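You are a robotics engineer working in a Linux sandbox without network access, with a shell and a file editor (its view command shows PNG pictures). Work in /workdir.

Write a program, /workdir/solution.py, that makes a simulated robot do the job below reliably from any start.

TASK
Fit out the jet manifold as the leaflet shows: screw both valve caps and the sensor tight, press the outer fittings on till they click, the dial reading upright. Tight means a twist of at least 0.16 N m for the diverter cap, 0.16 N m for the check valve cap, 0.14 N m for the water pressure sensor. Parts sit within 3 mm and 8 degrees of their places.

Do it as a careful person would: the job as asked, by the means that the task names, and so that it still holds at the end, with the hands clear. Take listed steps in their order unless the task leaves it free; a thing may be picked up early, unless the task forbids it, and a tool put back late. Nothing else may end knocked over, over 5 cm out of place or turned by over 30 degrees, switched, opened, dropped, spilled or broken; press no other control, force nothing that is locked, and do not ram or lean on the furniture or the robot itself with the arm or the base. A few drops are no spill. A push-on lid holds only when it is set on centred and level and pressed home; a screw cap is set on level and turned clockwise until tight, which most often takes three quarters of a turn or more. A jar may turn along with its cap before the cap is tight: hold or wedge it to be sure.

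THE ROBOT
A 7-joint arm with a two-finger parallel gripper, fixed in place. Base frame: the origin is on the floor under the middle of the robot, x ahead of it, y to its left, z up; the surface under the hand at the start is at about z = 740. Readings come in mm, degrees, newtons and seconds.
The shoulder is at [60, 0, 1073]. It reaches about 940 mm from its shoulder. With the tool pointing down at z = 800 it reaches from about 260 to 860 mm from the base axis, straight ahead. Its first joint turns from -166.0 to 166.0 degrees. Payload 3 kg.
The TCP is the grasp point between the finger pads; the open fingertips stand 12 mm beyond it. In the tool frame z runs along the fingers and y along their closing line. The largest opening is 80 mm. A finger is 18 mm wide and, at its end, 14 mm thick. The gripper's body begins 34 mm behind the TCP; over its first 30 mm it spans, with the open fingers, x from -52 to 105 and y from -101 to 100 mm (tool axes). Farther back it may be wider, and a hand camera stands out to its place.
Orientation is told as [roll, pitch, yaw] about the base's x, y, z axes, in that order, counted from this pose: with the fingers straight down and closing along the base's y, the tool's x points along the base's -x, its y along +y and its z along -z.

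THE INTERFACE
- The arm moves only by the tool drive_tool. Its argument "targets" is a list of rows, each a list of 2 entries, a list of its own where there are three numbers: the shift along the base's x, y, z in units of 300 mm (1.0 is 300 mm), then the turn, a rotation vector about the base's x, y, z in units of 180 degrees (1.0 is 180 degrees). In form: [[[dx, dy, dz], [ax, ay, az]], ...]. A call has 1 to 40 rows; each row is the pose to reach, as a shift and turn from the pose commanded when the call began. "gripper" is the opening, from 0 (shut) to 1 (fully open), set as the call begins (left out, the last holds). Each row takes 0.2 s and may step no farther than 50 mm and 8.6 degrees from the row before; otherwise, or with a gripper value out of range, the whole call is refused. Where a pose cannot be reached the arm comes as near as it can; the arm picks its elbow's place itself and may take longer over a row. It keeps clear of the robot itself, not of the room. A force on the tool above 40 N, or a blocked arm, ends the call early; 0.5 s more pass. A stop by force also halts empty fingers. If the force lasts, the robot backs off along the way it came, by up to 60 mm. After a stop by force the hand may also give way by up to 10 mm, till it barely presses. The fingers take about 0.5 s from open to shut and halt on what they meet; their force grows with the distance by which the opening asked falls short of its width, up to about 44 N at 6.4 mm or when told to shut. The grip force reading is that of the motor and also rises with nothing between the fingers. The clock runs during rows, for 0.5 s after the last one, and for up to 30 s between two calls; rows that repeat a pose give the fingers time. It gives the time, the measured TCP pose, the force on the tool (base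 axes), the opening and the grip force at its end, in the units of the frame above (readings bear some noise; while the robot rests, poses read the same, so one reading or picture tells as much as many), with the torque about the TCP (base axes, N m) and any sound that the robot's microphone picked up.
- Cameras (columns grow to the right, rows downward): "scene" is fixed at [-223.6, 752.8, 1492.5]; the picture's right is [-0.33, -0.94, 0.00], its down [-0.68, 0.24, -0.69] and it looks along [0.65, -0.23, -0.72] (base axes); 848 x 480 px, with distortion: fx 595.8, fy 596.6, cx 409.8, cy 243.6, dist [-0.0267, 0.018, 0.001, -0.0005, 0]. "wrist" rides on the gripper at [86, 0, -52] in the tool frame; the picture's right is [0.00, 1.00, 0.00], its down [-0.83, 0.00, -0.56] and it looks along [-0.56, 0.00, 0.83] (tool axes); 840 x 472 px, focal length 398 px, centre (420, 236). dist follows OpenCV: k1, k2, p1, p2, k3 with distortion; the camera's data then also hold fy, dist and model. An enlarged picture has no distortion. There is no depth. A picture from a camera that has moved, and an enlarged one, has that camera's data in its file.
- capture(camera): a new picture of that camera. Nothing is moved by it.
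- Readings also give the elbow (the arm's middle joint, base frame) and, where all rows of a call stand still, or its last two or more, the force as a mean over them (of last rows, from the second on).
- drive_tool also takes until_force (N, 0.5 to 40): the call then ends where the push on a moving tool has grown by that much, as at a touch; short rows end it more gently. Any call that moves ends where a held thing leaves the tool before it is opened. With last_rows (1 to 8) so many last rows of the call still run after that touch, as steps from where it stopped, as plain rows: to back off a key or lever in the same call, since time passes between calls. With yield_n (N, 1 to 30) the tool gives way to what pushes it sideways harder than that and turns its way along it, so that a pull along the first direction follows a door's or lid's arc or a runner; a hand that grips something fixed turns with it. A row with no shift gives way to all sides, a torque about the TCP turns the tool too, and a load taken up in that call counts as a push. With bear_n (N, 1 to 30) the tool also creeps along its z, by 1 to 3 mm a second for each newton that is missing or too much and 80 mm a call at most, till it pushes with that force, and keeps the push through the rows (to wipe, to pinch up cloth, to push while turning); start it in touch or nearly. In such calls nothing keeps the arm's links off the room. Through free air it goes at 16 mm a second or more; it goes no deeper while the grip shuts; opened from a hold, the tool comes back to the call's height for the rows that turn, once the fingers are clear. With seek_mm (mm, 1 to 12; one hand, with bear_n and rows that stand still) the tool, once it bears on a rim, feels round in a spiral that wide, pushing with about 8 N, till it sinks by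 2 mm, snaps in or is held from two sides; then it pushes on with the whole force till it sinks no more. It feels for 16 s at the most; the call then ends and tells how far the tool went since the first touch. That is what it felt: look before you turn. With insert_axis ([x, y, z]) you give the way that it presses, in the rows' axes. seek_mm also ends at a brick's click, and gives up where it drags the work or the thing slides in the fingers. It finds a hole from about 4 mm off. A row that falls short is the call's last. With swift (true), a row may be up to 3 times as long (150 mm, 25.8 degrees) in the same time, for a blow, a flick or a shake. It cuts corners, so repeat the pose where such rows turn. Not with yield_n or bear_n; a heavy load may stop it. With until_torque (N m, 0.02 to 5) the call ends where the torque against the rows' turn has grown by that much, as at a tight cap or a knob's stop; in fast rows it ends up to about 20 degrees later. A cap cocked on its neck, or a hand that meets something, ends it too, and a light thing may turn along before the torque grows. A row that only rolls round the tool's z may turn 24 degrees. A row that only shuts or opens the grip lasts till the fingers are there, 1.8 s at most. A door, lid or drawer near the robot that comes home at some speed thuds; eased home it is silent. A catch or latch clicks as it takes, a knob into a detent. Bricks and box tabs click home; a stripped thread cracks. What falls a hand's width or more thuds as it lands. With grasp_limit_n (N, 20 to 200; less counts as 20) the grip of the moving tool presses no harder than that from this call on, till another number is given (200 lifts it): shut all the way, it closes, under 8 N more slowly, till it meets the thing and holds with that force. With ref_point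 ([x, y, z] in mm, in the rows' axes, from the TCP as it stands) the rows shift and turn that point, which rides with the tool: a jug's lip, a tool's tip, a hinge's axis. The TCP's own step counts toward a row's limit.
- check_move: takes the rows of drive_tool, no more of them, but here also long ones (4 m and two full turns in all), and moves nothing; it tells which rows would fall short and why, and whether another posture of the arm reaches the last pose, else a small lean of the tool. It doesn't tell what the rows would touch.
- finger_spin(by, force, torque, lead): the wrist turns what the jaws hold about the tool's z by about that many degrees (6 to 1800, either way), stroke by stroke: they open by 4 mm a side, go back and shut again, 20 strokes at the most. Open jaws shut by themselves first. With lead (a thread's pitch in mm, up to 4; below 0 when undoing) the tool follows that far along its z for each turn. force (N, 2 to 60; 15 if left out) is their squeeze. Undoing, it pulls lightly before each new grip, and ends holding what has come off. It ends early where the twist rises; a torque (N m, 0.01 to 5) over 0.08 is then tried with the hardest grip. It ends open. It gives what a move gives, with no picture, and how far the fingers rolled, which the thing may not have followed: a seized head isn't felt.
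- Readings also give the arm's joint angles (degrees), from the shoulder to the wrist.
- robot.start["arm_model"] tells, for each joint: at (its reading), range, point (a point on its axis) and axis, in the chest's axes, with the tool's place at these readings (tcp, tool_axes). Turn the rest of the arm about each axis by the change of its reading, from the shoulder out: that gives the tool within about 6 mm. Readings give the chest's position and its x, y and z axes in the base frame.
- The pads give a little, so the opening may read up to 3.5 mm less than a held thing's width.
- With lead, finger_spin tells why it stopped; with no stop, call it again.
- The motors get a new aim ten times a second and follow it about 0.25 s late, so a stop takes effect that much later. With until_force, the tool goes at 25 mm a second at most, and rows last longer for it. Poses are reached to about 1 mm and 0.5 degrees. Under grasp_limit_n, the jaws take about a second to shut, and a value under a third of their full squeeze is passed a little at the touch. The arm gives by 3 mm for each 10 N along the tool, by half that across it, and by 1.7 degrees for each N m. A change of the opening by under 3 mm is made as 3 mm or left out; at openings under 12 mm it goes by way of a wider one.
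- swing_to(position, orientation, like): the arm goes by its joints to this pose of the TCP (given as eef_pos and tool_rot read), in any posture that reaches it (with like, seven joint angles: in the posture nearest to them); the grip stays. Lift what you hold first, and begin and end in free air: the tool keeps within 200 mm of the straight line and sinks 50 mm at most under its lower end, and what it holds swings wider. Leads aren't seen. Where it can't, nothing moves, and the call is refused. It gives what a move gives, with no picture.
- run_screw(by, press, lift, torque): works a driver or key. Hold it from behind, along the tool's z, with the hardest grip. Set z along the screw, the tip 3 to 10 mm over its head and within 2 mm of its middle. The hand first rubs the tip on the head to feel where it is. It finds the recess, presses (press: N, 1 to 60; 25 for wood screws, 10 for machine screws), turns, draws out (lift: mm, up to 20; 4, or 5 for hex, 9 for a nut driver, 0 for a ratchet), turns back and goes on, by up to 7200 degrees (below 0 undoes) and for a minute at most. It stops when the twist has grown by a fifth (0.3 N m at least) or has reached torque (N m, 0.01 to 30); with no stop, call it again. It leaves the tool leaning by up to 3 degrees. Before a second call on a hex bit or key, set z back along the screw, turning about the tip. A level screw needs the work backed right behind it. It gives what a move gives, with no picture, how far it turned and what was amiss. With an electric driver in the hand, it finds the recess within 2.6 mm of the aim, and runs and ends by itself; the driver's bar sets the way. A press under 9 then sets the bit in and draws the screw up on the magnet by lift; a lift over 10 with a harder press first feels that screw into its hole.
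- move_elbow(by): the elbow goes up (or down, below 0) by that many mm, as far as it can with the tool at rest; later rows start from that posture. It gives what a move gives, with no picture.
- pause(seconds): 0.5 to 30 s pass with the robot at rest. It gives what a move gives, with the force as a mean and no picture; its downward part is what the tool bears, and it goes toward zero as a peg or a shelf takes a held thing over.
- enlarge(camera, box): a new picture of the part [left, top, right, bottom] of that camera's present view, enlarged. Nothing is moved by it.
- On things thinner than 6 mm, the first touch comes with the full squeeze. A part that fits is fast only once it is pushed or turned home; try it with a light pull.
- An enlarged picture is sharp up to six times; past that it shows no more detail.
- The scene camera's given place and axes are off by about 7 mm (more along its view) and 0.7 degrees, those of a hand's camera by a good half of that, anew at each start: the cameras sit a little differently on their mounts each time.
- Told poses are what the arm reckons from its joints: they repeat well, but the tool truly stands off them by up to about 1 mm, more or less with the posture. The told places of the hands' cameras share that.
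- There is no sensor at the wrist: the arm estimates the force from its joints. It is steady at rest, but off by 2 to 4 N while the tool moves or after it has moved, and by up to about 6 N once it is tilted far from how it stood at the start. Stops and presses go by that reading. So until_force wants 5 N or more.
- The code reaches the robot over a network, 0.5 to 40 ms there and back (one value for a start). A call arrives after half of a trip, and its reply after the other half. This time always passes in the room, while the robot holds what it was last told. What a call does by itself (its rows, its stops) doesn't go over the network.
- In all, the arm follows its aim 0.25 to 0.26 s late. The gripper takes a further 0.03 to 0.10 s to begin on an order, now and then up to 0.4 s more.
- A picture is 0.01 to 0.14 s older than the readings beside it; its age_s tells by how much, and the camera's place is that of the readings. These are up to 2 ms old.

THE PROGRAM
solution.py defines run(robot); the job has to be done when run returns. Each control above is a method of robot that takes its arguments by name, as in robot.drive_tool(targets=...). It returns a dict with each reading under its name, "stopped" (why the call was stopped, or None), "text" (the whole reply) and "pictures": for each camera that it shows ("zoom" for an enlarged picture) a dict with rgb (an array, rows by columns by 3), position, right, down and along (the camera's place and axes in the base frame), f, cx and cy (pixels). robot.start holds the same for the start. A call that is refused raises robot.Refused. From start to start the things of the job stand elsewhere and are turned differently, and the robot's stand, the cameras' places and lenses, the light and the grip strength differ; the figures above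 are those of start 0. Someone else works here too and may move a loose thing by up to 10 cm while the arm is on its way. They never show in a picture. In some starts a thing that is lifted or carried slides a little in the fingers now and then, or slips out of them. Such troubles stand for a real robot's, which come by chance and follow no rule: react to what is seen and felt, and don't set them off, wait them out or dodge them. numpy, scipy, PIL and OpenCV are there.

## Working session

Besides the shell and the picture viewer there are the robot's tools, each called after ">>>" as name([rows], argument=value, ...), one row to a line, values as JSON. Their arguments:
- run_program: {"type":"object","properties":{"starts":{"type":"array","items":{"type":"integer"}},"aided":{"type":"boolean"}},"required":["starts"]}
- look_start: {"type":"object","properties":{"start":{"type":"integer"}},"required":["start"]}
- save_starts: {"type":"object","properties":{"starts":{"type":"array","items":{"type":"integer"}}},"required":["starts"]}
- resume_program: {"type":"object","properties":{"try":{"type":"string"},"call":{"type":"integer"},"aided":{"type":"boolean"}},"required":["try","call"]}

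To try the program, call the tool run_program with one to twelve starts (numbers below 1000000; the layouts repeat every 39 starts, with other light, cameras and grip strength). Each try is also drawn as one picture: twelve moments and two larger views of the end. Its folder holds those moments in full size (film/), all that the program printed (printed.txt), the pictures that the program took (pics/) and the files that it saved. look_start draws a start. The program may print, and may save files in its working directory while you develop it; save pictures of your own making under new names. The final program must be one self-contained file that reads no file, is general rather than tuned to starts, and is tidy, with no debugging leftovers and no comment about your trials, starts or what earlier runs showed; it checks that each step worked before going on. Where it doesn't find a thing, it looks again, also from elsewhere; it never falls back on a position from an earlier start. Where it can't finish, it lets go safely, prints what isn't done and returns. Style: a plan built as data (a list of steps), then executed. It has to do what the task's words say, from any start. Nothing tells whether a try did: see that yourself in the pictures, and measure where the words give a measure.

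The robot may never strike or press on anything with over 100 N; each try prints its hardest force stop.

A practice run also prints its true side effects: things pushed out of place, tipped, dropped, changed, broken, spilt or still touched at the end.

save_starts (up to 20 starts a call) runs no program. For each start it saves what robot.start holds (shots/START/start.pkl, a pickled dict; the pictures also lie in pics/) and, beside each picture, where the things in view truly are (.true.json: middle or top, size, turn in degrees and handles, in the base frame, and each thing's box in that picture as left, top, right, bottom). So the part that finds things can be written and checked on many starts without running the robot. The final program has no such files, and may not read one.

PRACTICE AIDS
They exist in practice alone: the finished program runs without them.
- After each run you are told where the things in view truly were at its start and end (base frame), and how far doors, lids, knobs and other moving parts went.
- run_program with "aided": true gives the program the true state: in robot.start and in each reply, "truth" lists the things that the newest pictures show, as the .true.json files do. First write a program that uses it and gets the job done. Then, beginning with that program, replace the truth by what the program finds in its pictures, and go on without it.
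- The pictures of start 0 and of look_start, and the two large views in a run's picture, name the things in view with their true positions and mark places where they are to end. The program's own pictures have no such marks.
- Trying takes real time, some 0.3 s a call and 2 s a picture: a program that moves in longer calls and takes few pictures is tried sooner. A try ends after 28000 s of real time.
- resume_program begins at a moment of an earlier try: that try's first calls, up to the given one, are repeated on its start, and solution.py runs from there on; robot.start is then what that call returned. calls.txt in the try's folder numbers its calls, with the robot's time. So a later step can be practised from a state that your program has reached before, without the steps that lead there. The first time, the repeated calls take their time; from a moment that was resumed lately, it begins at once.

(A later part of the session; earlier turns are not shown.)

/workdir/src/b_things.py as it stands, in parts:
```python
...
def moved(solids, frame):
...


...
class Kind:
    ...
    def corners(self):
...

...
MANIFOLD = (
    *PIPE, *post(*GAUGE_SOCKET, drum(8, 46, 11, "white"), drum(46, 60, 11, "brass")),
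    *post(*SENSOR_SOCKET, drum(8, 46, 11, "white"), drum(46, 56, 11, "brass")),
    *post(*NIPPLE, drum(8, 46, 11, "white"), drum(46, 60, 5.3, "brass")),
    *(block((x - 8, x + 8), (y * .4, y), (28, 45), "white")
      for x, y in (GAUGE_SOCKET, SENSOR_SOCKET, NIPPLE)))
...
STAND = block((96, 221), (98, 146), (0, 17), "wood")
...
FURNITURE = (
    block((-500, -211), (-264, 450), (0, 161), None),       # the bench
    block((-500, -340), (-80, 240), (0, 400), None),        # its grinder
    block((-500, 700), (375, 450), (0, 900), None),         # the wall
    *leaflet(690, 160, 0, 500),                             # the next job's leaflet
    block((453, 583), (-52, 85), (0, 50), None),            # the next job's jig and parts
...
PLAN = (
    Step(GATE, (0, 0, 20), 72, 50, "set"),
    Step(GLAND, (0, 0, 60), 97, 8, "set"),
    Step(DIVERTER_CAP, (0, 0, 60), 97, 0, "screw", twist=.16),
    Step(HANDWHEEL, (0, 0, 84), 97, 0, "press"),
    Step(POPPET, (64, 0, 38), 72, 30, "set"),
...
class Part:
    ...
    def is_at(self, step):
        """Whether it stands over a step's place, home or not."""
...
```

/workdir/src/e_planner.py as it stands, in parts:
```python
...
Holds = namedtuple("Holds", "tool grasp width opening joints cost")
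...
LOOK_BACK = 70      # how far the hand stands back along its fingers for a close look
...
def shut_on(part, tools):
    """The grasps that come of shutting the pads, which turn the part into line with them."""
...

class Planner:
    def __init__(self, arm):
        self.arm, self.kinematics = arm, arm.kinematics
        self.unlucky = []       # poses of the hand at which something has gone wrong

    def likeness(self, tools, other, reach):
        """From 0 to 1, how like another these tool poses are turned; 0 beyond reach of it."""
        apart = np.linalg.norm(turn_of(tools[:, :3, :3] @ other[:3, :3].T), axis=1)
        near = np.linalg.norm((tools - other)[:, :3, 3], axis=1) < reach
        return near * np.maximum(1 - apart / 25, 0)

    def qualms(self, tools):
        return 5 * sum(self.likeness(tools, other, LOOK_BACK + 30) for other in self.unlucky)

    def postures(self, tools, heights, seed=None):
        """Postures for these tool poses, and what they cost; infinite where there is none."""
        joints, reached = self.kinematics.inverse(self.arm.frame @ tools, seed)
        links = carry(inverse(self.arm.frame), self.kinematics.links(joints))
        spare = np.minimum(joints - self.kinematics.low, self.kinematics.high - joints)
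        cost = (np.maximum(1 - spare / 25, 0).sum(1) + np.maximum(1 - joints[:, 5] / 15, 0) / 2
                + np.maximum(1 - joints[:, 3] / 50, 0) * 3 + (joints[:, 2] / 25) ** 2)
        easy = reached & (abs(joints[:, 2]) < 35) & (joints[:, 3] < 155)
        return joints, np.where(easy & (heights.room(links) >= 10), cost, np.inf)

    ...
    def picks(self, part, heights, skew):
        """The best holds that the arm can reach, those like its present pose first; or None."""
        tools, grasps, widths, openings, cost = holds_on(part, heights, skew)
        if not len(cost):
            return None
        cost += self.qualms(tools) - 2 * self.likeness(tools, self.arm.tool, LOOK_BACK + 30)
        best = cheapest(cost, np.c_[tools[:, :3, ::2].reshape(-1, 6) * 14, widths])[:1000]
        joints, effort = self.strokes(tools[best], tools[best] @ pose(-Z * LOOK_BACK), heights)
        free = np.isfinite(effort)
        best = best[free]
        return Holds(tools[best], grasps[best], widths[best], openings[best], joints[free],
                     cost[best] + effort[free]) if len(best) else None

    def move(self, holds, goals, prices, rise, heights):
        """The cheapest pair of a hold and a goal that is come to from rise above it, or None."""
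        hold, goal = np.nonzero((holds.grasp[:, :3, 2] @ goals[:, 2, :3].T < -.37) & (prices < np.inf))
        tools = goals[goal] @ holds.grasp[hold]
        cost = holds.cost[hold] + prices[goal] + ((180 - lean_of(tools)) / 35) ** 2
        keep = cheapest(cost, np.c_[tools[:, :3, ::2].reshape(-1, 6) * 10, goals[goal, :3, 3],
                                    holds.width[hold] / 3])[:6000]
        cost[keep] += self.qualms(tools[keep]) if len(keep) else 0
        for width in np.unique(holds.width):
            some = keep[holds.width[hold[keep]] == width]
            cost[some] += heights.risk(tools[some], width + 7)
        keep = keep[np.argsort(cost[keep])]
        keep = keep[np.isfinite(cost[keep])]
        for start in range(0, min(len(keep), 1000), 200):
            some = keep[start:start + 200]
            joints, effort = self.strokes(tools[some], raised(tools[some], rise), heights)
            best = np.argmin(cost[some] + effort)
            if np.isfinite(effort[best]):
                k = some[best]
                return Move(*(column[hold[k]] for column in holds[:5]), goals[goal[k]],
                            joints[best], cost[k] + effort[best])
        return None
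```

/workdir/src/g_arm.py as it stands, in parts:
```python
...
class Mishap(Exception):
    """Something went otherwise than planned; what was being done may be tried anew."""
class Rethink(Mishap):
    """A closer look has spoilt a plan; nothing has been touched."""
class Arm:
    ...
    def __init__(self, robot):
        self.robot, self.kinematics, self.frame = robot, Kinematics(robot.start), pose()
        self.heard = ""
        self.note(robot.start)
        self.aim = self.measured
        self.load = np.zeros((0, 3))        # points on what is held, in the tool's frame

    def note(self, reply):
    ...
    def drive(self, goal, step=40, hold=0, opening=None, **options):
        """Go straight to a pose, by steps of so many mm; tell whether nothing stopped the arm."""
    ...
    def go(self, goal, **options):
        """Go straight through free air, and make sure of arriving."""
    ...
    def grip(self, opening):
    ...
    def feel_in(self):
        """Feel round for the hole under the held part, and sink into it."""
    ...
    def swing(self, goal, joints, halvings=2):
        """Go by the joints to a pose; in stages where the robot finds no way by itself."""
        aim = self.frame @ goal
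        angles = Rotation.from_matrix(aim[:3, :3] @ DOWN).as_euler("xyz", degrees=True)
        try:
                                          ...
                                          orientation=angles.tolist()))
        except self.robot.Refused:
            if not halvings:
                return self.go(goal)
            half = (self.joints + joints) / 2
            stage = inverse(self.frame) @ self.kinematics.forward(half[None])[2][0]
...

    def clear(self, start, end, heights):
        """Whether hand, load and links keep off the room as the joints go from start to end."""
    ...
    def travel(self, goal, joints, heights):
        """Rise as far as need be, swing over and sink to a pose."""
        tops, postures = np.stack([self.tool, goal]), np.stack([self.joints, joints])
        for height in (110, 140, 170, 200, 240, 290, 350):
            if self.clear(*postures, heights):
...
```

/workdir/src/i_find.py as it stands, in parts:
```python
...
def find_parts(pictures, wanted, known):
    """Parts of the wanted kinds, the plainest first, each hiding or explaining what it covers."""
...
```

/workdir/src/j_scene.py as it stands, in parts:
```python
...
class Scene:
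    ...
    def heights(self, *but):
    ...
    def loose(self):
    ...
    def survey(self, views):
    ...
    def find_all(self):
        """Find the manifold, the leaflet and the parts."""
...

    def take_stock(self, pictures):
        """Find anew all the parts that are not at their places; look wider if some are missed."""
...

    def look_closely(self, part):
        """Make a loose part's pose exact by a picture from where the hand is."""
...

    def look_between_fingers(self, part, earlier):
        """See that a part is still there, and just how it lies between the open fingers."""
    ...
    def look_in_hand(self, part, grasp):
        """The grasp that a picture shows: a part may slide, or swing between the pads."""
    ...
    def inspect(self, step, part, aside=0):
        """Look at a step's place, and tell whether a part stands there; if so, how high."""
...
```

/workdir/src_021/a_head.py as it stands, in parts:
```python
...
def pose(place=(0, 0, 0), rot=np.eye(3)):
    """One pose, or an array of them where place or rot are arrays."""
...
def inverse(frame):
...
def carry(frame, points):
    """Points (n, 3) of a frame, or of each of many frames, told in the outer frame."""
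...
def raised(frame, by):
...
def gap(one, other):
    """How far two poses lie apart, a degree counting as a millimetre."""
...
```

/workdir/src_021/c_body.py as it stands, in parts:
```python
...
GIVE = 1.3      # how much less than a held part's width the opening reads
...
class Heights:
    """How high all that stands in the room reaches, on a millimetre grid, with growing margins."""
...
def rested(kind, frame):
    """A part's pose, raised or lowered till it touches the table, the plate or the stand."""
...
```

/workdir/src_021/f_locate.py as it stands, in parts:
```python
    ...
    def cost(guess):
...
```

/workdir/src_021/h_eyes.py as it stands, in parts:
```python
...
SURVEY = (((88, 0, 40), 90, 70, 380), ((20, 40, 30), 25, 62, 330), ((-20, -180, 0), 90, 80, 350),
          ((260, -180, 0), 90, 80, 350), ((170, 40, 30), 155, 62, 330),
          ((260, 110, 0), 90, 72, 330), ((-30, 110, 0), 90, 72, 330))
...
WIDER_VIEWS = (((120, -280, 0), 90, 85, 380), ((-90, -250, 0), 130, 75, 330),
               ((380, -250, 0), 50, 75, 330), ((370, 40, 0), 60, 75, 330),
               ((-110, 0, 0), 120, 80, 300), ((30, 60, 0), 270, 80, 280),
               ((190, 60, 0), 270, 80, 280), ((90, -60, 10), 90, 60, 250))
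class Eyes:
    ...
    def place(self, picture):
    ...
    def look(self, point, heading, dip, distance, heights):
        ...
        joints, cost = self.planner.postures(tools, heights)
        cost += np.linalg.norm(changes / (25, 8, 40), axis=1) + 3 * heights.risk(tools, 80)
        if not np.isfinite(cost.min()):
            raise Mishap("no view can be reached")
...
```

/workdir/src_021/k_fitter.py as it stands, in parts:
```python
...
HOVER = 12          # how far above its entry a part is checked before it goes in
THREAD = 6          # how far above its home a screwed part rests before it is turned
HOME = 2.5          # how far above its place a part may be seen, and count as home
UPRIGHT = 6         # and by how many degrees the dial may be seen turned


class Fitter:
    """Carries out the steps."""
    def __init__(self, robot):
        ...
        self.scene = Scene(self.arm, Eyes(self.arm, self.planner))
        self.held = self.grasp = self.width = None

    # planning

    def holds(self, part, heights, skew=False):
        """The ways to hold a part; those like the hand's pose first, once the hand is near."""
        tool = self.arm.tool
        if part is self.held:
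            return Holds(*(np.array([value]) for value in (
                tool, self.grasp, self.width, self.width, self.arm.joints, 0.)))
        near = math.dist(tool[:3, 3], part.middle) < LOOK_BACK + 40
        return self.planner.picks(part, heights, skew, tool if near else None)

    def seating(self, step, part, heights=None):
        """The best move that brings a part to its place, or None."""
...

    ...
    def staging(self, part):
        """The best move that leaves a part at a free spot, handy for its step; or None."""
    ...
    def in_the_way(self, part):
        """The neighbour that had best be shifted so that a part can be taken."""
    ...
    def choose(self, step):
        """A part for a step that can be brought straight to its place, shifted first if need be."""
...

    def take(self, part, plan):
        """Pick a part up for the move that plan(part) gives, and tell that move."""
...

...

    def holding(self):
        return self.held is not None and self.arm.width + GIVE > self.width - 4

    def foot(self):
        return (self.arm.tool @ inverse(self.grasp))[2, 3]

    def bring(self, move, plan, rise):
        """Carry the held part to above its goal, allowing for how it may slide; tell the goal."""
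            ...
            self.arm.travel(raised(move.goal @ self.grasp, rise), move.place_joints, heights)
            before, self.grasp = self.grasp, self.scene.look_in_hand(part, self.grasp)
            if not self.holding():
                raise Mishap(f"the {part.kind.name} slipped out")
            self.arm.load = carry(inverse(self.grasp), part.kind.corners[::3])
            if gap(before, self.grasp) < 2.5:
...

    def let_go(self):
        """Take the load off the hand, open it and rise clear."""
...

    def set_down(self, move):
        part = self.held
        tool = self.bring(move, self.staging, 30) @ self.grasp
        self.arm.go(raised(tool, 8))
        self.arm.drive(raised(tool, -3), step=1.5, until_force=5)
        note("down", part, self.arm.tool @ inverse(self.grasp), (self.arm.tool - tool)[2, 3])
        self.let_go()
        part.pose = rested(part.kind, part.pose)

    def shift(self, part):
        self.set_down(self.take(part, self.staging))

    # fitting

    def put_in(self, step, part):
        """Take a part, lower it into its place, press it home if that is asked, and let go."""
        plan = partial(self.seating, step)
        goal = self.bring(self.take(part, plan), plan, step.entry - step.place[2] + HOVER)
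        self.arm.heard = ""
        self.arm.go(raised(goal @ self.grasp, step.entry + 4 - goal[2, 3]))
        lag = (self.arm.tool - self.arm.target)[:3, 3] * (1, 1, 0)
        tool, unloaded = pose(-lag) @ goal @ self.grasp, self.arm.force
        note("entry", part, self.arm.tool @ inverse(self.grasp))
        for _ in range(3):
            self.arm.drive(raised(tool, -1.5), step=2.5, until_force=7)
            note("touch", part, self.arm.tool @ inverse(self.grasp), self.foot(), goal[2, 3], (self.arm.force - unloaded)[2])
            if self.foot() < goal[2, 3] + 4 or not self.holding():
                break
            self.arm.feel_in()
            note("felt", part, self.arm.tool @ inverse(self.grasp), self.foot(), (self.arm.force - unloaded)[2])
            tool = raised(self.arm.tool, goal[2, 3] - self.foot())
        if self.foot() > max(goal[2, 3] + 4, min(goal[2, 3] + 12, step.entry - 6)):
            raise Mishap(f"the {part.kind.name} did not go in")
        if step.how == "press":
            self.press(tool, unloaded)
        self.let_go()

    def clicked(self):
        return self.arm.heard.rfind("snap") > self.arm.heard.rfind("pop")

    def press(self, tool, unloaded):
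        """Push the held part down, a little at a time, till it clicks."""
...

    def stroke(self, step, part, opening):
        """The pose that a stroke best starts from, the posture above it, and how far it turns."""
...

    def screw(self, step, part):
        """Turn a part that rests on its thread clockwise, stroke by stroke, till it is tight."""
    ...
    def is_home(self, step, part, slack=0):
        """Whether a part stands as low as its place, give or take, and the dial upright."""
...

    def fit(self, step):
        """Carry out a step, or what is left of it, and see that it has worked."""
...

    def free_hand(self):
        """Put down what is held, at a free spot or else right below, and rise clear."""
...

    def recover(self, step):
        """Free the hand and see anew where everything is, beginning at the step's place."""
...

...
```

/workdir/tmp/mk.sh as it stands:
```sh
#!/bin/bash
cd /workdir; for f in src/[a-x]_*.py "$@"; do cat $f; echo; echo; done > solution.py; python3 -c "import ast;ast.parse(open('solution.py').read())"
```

```bash
cd /workdir; python3 - <<'E'
def sub(f,a,b,n=1):
    s=open(f).read(); assert s.count(a)>=1,(f,a); assert n==0 or s.count(a)==n,(f,a,s.count(a)); open(f,'w').write(s.replace(a,b))
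def between(f,a,b,new):
    s=open(f).read(); i=s.index(a); j=s.index(b,i) if b else len(s); open(f,'w').write(s[:i]+new+s[j:])
P='src/e_planner.py'
between(P,'    def likeness(self, tools','    def postures(','''    def qualms(self, tools):
        return 5 * sum(resemblance(tools, other) for other in self.unlucky)

''')
sub(P,'2 * self.likeness(tools, self.arm.tool, LOOK_BACK + 30)','2 * resemblance(tools, self.arm.tool)')
sub(P,'class Planner:','''def resemblance(tools, other):
    """From 0 to 1, how nearly these tool poses are turned like another that is close by."""
    aligned = (np.einsum("nij,ij->n", tools[:, :3, :3], other[:3, :3]) - 1) / 2
    near = np.linalg.norm((tools - other)[:, :3, 3], axis=1) < LOOK_BACK + 30
    return near * np.maximum(1 - np.degrees(np.arccos(aligned.clip(-1, 1))) / 25, 0)


class Planner:''')
sub(P,'self.qualms(tools[keep]) if len(keep) else 0','self.qualms(tools[keep])')
A='src/g_arm.py'
sub(A,'''        self.aim = self.measured
        self.load =''','''        self.aim = self.measured
        self.bound = self.tool              # where it has last set out for
        self.load =''')
sub(A,'''        tops, postures = np.stack([self.tool, goal]), np.stack([self.joints, joints])
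''','''        self.bound = goal
        tops, postures = np.stack([self.tool, goal]), np.stack([self.joints, joints])
''')
sub(A,'''            if not halvings:
                return self.go(goal)
''','''            if not halvings:
                raise
''')
sub('src/h_eyes.py','''        cost += np.linalg.norm(changes / (25, 8, 40), axis=1) + 3 * heights.risk(tools, 80)
''','''        cost += (np.linalg.norm(changes / (25, 8, 40), axis=1) + 3 * heights.risk(tools, 80)
                 + self.planner.qualms(tools))
''')
F='src/k_fitter.py'
between(F,'    def holds(self, part','    def seating(','''    def holds(self, part, heights, skew=False):
        """The ways to hold a part, or None; if it is in the hand, just that one."""
        if part is self.held:
            return Holds(*(np.array([value]) for value in (
                self.arm.tool, self.grasp, self.width, self.width, self.arm.joints, 0.)))
        return self.planner.picks(part, heights, skew)

''')
between(F,'    def take(self, part, plan):','    def holding(','''    def take(self, part, plan, leeway):
        """Pick a part up for the move that plan(part) gives, and tell that move."""
        for _ in range(3):
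            move, before = plan(part), part.pose
            if move is None:
                break
            self.arm.grip(move.opening)
            self.arm.travel(move.pick @ pose(-Z * LOOK_BACK), move.pick_joints, self.scene.heights())
            picture = self.scene.look_closely(part)
            pick = part.pose @ inverse(before) @ move.pick
            risk = self.scene.heights(part).risk(pick[None], move.opening)[0]
            if gap(pick, move.pick) < 5 and risk < np.inf:
                self.arm.go(pick @ pose(-Z * 35))
                self.arm.go(pick, step=5, until_force=10)
                self.scene.look_between_fingers(part, picture)
                self.shut(part, move.width, leeway)
                return move
        raise Rethink(f"found no way to take the {part.kind.name}")

    def shut(self, part, width, leeway):
        """Shut the fingers on a part, feel that it is about as wide as it should be, and lift it."""
        grasp = shut_on(part, self.arm.tool[None])[0]
        self.arm.grip(0)
        note("shut", part, part.pose, self.arm.width + GIVE, width)
        if abs(self.arm.width + GIVE - width) > min(leeway, width / 2):
            raise Mishap(f"the fingers missed the {part.kind.name}")
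        self.held, self.grasp, self.width = part, grasp, self.arm.width + GIVE
        self.arm.load = carry(inverse(grasp), part.kind.corners[::3])
        self.arm.go(raised(self.arm.target, 20), step=10)

''')
between(F,'    def set_down(self, move):','    def clicked(','''    def set_down(self, move):
        part = self.held
        tool = self.bring(move, self.staging, 30) @ self.grasp
        if self.arm.drive(raised(tool, 8), step=5, until_force=12):
            self.arm.drive(raised(tool, -3), step=1.5, until_force=5)
        note("down", part, self.arm.tool @ inverse(self.grasp), (self.arm.tool - tool)[2, 3])
        self.let_go()
        part.pose = rested(part.kind, part.pose)

    def shift(self, part):
        self.set_down(self.take(part, self.staging, leeway=9))

    # fitting

    def put_in(self, step, part):
        """Take a part, lower it into its place, press it home if that is asked, and let go."""
        plan = partial(self.seating, step)
        goal = self.bring(self.take(part, plan, leeway=4), plan, step.entry - step.place[2] + HOVER)
        self.arm.heard = ""
        self.arm.go(raised(goal @ self.grasp, step.entry + 4 - goal[2, 3]))
        unloaded = self.arm.force[2]
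        note("entry", part, self.arm.tool @ inverse(self.grasp))
        self.lower(goal[2, 3])
        if self.foot() > max(goal[2, 3] + 4, min(goal[2, 3] + 12, step.entry - 6)):
            raise Mishap(f"the {part.kind.name} did not go in")
        if step.how == "press":
            self.press(unloaded)
        self.let_go()

    def lower(self, height):
        """Lower the held part's foot to a height, feeling for the way in where it gets stuck."""
        tool, stuck = pose((self.arm.target - self.arm.tool)[:3, 3] * (1, 1, 0)) @ self.arm.target, 0
        while self.foot() > height + 4 and stuck < 3:
            before = self.foot()
            if stuck == 1:
                self.arm.feel_in()
            else:
                self.arm.drive(raised(tool, height - 1.5 - before), step=2.5, until_force=7)
            note("touch", self.held, self.arm.tool @ inverse(self.grasp), self.foot(), height, stuck)
            self.check_hold()
            tool, stuck = self.arm.tool, (stuck + 1) * (self.foot() > before - 1.5)

''')
between(F,'    def press(self, tool, unloaded):','    def stroke(','''    def press(self, unloaded):
        """Push the held part down, a little at a time, till it clicks."""
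        start, depth = self.arm.tool, 0
        while not self.clicked():
            depth += 2.5
            if depth > 28 or self.arm.force[2] - unloaded > 33:
                raise Mishap(f"the {self.held.kind.name} did not click")
            self.arm.drive(raised(start, -depth), step=1.3)
            if self.arm.stopped and not self.clicked():
                raise Mishap(self.arm.stopped)
        note("pressed", depth, round(self.foot(), 1), self.arm.force.round(), round(unloaded))

''')
sub(F,'''    def foot(self):''','''    def check_hold(self):
        if not self.holding():
            raise Mishap(f"the {self.held.kind.name} slipped out")

    def foot(self):''')
sub(F,'''            before, self.grasp = self.grasp, self.scene.look_in_hand(part, self.grasp)
            if not self.holding():
                raise Mishap(f"the {part.kind.name} slipped out")
''','''            self.check_hold()
            before, self.grasp = self.grasp, self.scene.look_in_hand(part, self.grasp)
''')
between(F,'    def fit(self, step):','    def free_hand(','''    def seen_home(self, step, part):
        return any(self.scene.inspect(step, part, aside) and self.is_home(step, part)
                   for aside in (0, 40))

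    def fit(self, step):
        """Carry out a step, or what is left of it, and see that it has worked."""
        part = next((part for part in self.scene.loose() if part.is_at(step)), None)
        if part is None:
            part = self.choose(step)
            self.put_in(step, part)
        elif not self.is_home(step, part, THREAD * (step.how == "screw")) or (
                step.how == "press" and not self.clicked()):
            self.put_in(step, part)
        if step.how == "screw":
            self.screw(step, part)
        if not self.seen_home(step, part):
            raise Mishap(f"the {step.kind.name} is not seen to be home")
        part.pose, part.fitted = pose(step.place), True
        self.arm.heard = ""

''')
between(F,'    def recover(self, step):',None,'''    def recover(self, step, thorough):
        """Free the hand and see anew where everything is, beginning at the step's place."""
        self.free_hand()
        self.arm.grip(80)
        part = next((part for part in self.scene.loose() if part.is_at(step)), None)
        if part is None:
            part = Part(step.kind, pose(step.place))
            self.scene.parts.append(part)
        if not self.scene.inspect(step, part, aside=-45):
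            self.scene.parts.remove(part)
        self.scene.take_stock(self.scene.survey(SURVEY), thorough)

    def hemmed_in(self, part):
        """Whether a part will be hard to take once those before it are fitted."""
        last = max(k for k, step in enumerate(PLAN) if step.kind is part.kind)
        fitted = [s for step in PLAN[:last] for s in moved(step.kind.solids, pose(step.place))]
        holds = self.holds(part, Heights([STAND, *self.scene.leaflet, *fitted]))
        return last > 0 and (holds is None or holds.cost.min() > 6)

    def clear_ahead(self):
        """Shift to free spots the parts that would be hemmed in later on."""
        for part in self.scene.loose():
            for _ in range(3):
                if not self.hemmed_in(part):
                    break
                note("ahead", part.kind.name)
                self.shift(part if self.staging(part) else self.in_the_way(part))

    def persist(self, step, action):
        """Try an action for a step till it is done, and tell if it is; some mishaps are borne."""
        self.planner.unlucky.clear()
        for attempt in range(TRIES):
            try:
                if self.upset:
                    self.recover(step, thorough=attempt > 2)
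                    self.upset = False
                action()
                return True
            except (Mishap, self.arm.robot.Refused) as mishap:
                print(f"{step.kind.name}: {mishap}")
                note("MISHAP", mishap)
                if not isinstance(mishap, Rethink) or attempt % 3 == 2:
                    self.upset = True
                    self.planner.unlucky.append(self.arm.bound)
        return False

    def come_undone(self):
        """The steps whose pressed parts are no longer seen to be home."""
        for step in PLAN:
            part = next(part for part in self.scene.parts if part.is_at(step))
            if step.how == "press" and not self.seen_home(step, part):
                part.fitted, self.upset = False, True
                yield step

    def carry_out(self):
        self.scene.find_all()
        self.persist(PLAN[0], self.clear_ahead)
        for steps in (PLAN, self.come_undone()):
            for step in steps:
                if not self.persist(step, partial(self.fit, step)):
                    raise Mishap(f"gave up on the {step.kind.name}")

    def not_done(self):
        return [step.kind.name for step in PLAN
                if not any(part.fitted and part.is_at(step) for part in self.scene.parts)]


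def run(robot):
    fitter = Fitter(robot)
    try:
        fitter.carry_out()
    except (Mishap, robot.Refused) as mishap:
        print(f"{mishap}; not done:", ", ".join(fitter.not_done()))
    with suppress(Mishap, robot.Refused):
        fitter.free_hand()
''')
sub(F,'''UPRIGHT = 6 ''','''TRIES = 9           # how often a step is tried
UPRIGHT = 6 ''')
s=open(F).read(); s=s.replace('''TRIES = 9           # how often a step is tried
UPRIGHT = 6         # and by how many degrees the dial may be seen turned
''','''UPRIGHT = 6         # and by how many degrees the dial may be seen turned
TRIES = 9           # how often a step is tried
'''); open(F,'w').write(s)
sub(F,'''        self.held = self.grasp = self.width = None
''','''        self.held = self.grasp = self.width = None
        self.upset = False      # whether a mishap may have left things elsewhere than is known
''')
S='src/j_scene.py'
between(S,'    def take_stock(self, pictures):','    def look_closely(','''    def take_stock(self, pictures, thorough=False):
        """Find anew all the parts that are not at their places; look wider if some are missed."""
        placed = [part for part in self.parts if any(map(part.is_at, PLAN))]
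        wanted = [step.kind for step in PLAN if not any(part.is_at(step) for part in placed)]
        known = [*MANIFOLD, *FURNITURE, *self.leaflet, *(s for part in placed for s in part.solids)]
        self.parts = placed + find_parts(pictures, wanted, known)
        if thorough or len(self.parts) < len(PLAN):
            note("missing", len(PLAN) - len(self.parts))
            self.parts = placed + find_parts(pictures + self.survey(WIDER_VIEWS), wanted, known)
        note("stock", self.parts)

''')
E
(python3 tmp/dry.py $(seq 0 2 38) > tmp/dry0.txt 2>&1 &) ; python3 tmp/dry.py $(seq 1 2 37) > tmp/dry1.txt 2>&1 & sleep 560; cat tmp/dry0.txt tmp/dry1.txt | cut -c1-260
```

```text
0 68s [topper 90>90 c13] | [e barb 96>96 c6] [e barb 96>96 c6] [sensor 90>0 c6]
2 46s [e barb 96>96 c14] | [e barb 96>96 c6] e barb:10/h51 [sensor 90>90 c6]
4 48s [e barb 96>96 c11] | [topper 90>90 c8] [e barb 96>96 c6]
6 58s [sensor 90>90 c9] | [e barb 96>96 c6] [topper 90>90 c4] [e barb 96>96 c5]
8 30s | e barb:8/h66 [e barb 96>96 c5] [sensor 90>90 c4]
10 64s | [e barb 96>96 c6] [e barb 96>96 c11] [e barb 96>96 c11] [sensor 90>90 c6]
12 76s [spring 0>0 c5] [e barb 96>96 c15] | [e barb 96>96 c6] e barb:11/h48 [e barb 96>96 c7] [e barb 96>96 c12]
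14 40s | [e barb 96>96 c7] [e barb 96>96 c11] [sensor 90>90 c6]
16 55s [sensor 90>90 c12] | [e barb 96>96 c7] [e barb 96>96 c7] [topper 90>90 c5]
18 65s [e barb 96>96 c12] | [spring 0>0 c12] [e barb 96>96 c7] [e barb 96>96 c6] e barb:10/h51 [topper 90>90 c8] e barb:9/h60 [sensor 90>90 c5]
1 67s [e barb 96>96 c16] | spring:9/h24 [e barb 96>96 c6] e barb:9/h60 e barb:9/h66 [topper 90>90 c4] [e barb 96>96 c11] [sensor 90>90 c9] sensor:8/h42
3 64s [poppet 0>0 c11] [topper 90>90 c10] | [e barb 96>96 c6] [e barb 96>96 c6] [sensor 90>90 c7]
5 50s [topper 90>90 c12] [sensor 90>90 c7] | [e barb 96>96 c6] [e barb 96>96 c6]
7 61s | [e barb 96>96 c7] [e barb 96>96 c9] [topper 90>90 c4] [e barb 96>96 c10] [sensor 90>90 c8]
9 50s [topper 85>90 c10] | [e barb 96>96 c8] [e barb 96>96 c7] [sensor 90>90 c9]
11 40s | e barb:8/h66 [e barb 96>96 c7] [topper 90>90 c8] [e barb 96>96 c8]
13 84s [e barb 96>96 c17] |  gland:11/h18 [e barb 96>96 c6] e barb:9/h45 [e barb 96>96 c6] [topper 90>90 c5] [e barb 96>96 c5] [sensor 90>90 c5]
15 81s [e barb 96>96 c13] [in cap 0>0 c5] [ve cap 0>0 c0] [ve cap 0>0 c0] [sensor 90>90 c12] | [e barb 96>96 c6] [e barb 96>96 c8] e barb:10/h54 [topper 90>90 c4] FAIL found no way to take the hose barb
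```

```bash
cd /workdir; sleep 540; tail -n +11 tmp/dry0.txt | cut -c1-260; tail -n +9 tmp/dry1.txt | cut -c1-260
```

```text
20 57s [topper 90>90 c7] [sensor 89>90 c12] | [e barb 96>96 c7] [e barb 96>96 c7] [in cap 0>0 c6]
22 48s | [e barb 96>96 c6] [topper 90>90 c6] [e barb 96>96 c10] [sensor 90>90 c5]
24 52s [dwheel 0>0 c12] [topper 90>90 c13] | [e barb 96>96 c6] [e barb 96>96 c6] [sensor 90>90 c8]
26 36s [dwheel 0>0 c7] | [e barb 96>96 c6] [sensor 90>90 c8]
28 89s [e barb 96>96 c16] [ gauge 90>55 c13] | e barb:8/h66 [e barb 96>96 c9] [topper 90>90 c4] [e barb 96>96 c12] [sensor 90>90 c6]
30 67s [e barb 96>96 c12] | [e barb 96>96 c6] [topper 90>90 c4] [e barb 96>96 c6] [sensor 90>90 c7]
32 57s [e barb 96>96 c12] | [e barb 96>96 c6] [topper 90>90 c6] [sensor 90>90 c8]
34 35s [e barb 96>96 c16] | [e barb 96>96 c9] [sensor 90>90 c4]
36 47s [sensor 90>90 c10] | [e barb 96>96 c6] [topper 90>90 c4] [e barb 96>96 c7]
38 45s [e barb 96>96 c19] [sensor 90>90 c13] | [e barb 96>96 c6] e barb:9/h45 [topper 90>90 c7]
17 70s [e barb 96>96 c18] [e barb 96>96 c19] | spring:8/h12 [e barb 96>96 c7] e barb:8/h51 [e barb 96>96 c6] e barb:10/h51 [e barb 96>96 c11] [sensor 90>90 c9]
19 40s [e barb 96>96 c18] [e barb 96>96 c12] [topper 90>90 c12] | [ gauge 0>0 c1]
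21 51s [e barb 96>96 c23] [e barb 96>96 c13] | e barb:8/h60 [e barb 96>96 c9] [sensor 90>90 c5]
23 32s [e barb 96>96 c11] | e barb:9/h63 [sensor 90>90 c7]
25 53s [e barb 91>96 c19] [e barb 96>96 c22] [topper 90>90 c18] | [e barb 96>96 c6]
27 69s [e barb 96>96 c10] | [e barb 96>96 c6] [topper 90>90 c5] [e barb 96>96 c5] [sensor 90>90 c6]
29 40s | e barb:8/h66 [e barb 96>96 c6] [topper 90>90 c4] [e barb 96>96 c8]
31 64s | [e barb 96>96 c6] [e barb 96>96 c6] [e barb 96>96 c7] [sensor 90>90 c9]
33 61s [e barb 96>96 c15] [e barb 96>96 c12] | [e barb 96>96 c6] e barb:10/h45 e barb:9/h54 [e barb 96>96 c6] [sensor 90>90 c7]
35 57s [r gate 0>0 c2] [spring 0>0 c5] [e barb 97>96 c21] [topper 90>90 c15] | [e barb 96>96 c6] [e barb 96>96 c11] [ gauge 0>0 c2] [sensor 90>90 c5]
37 27s [spring 0>0 c8] | e barb:8/h45 topper:8/h66 [e barb 96>96 c5] [sensor 90>90 c9]
```

```bash
cd /workdir; tmp/mk.sh dev/log.py; (while true; do free -m | awk '/Mem/{print $3}'; sleep 20; done > tmp/mem.txt 2>&1 &)
```

```text
(no output)
```

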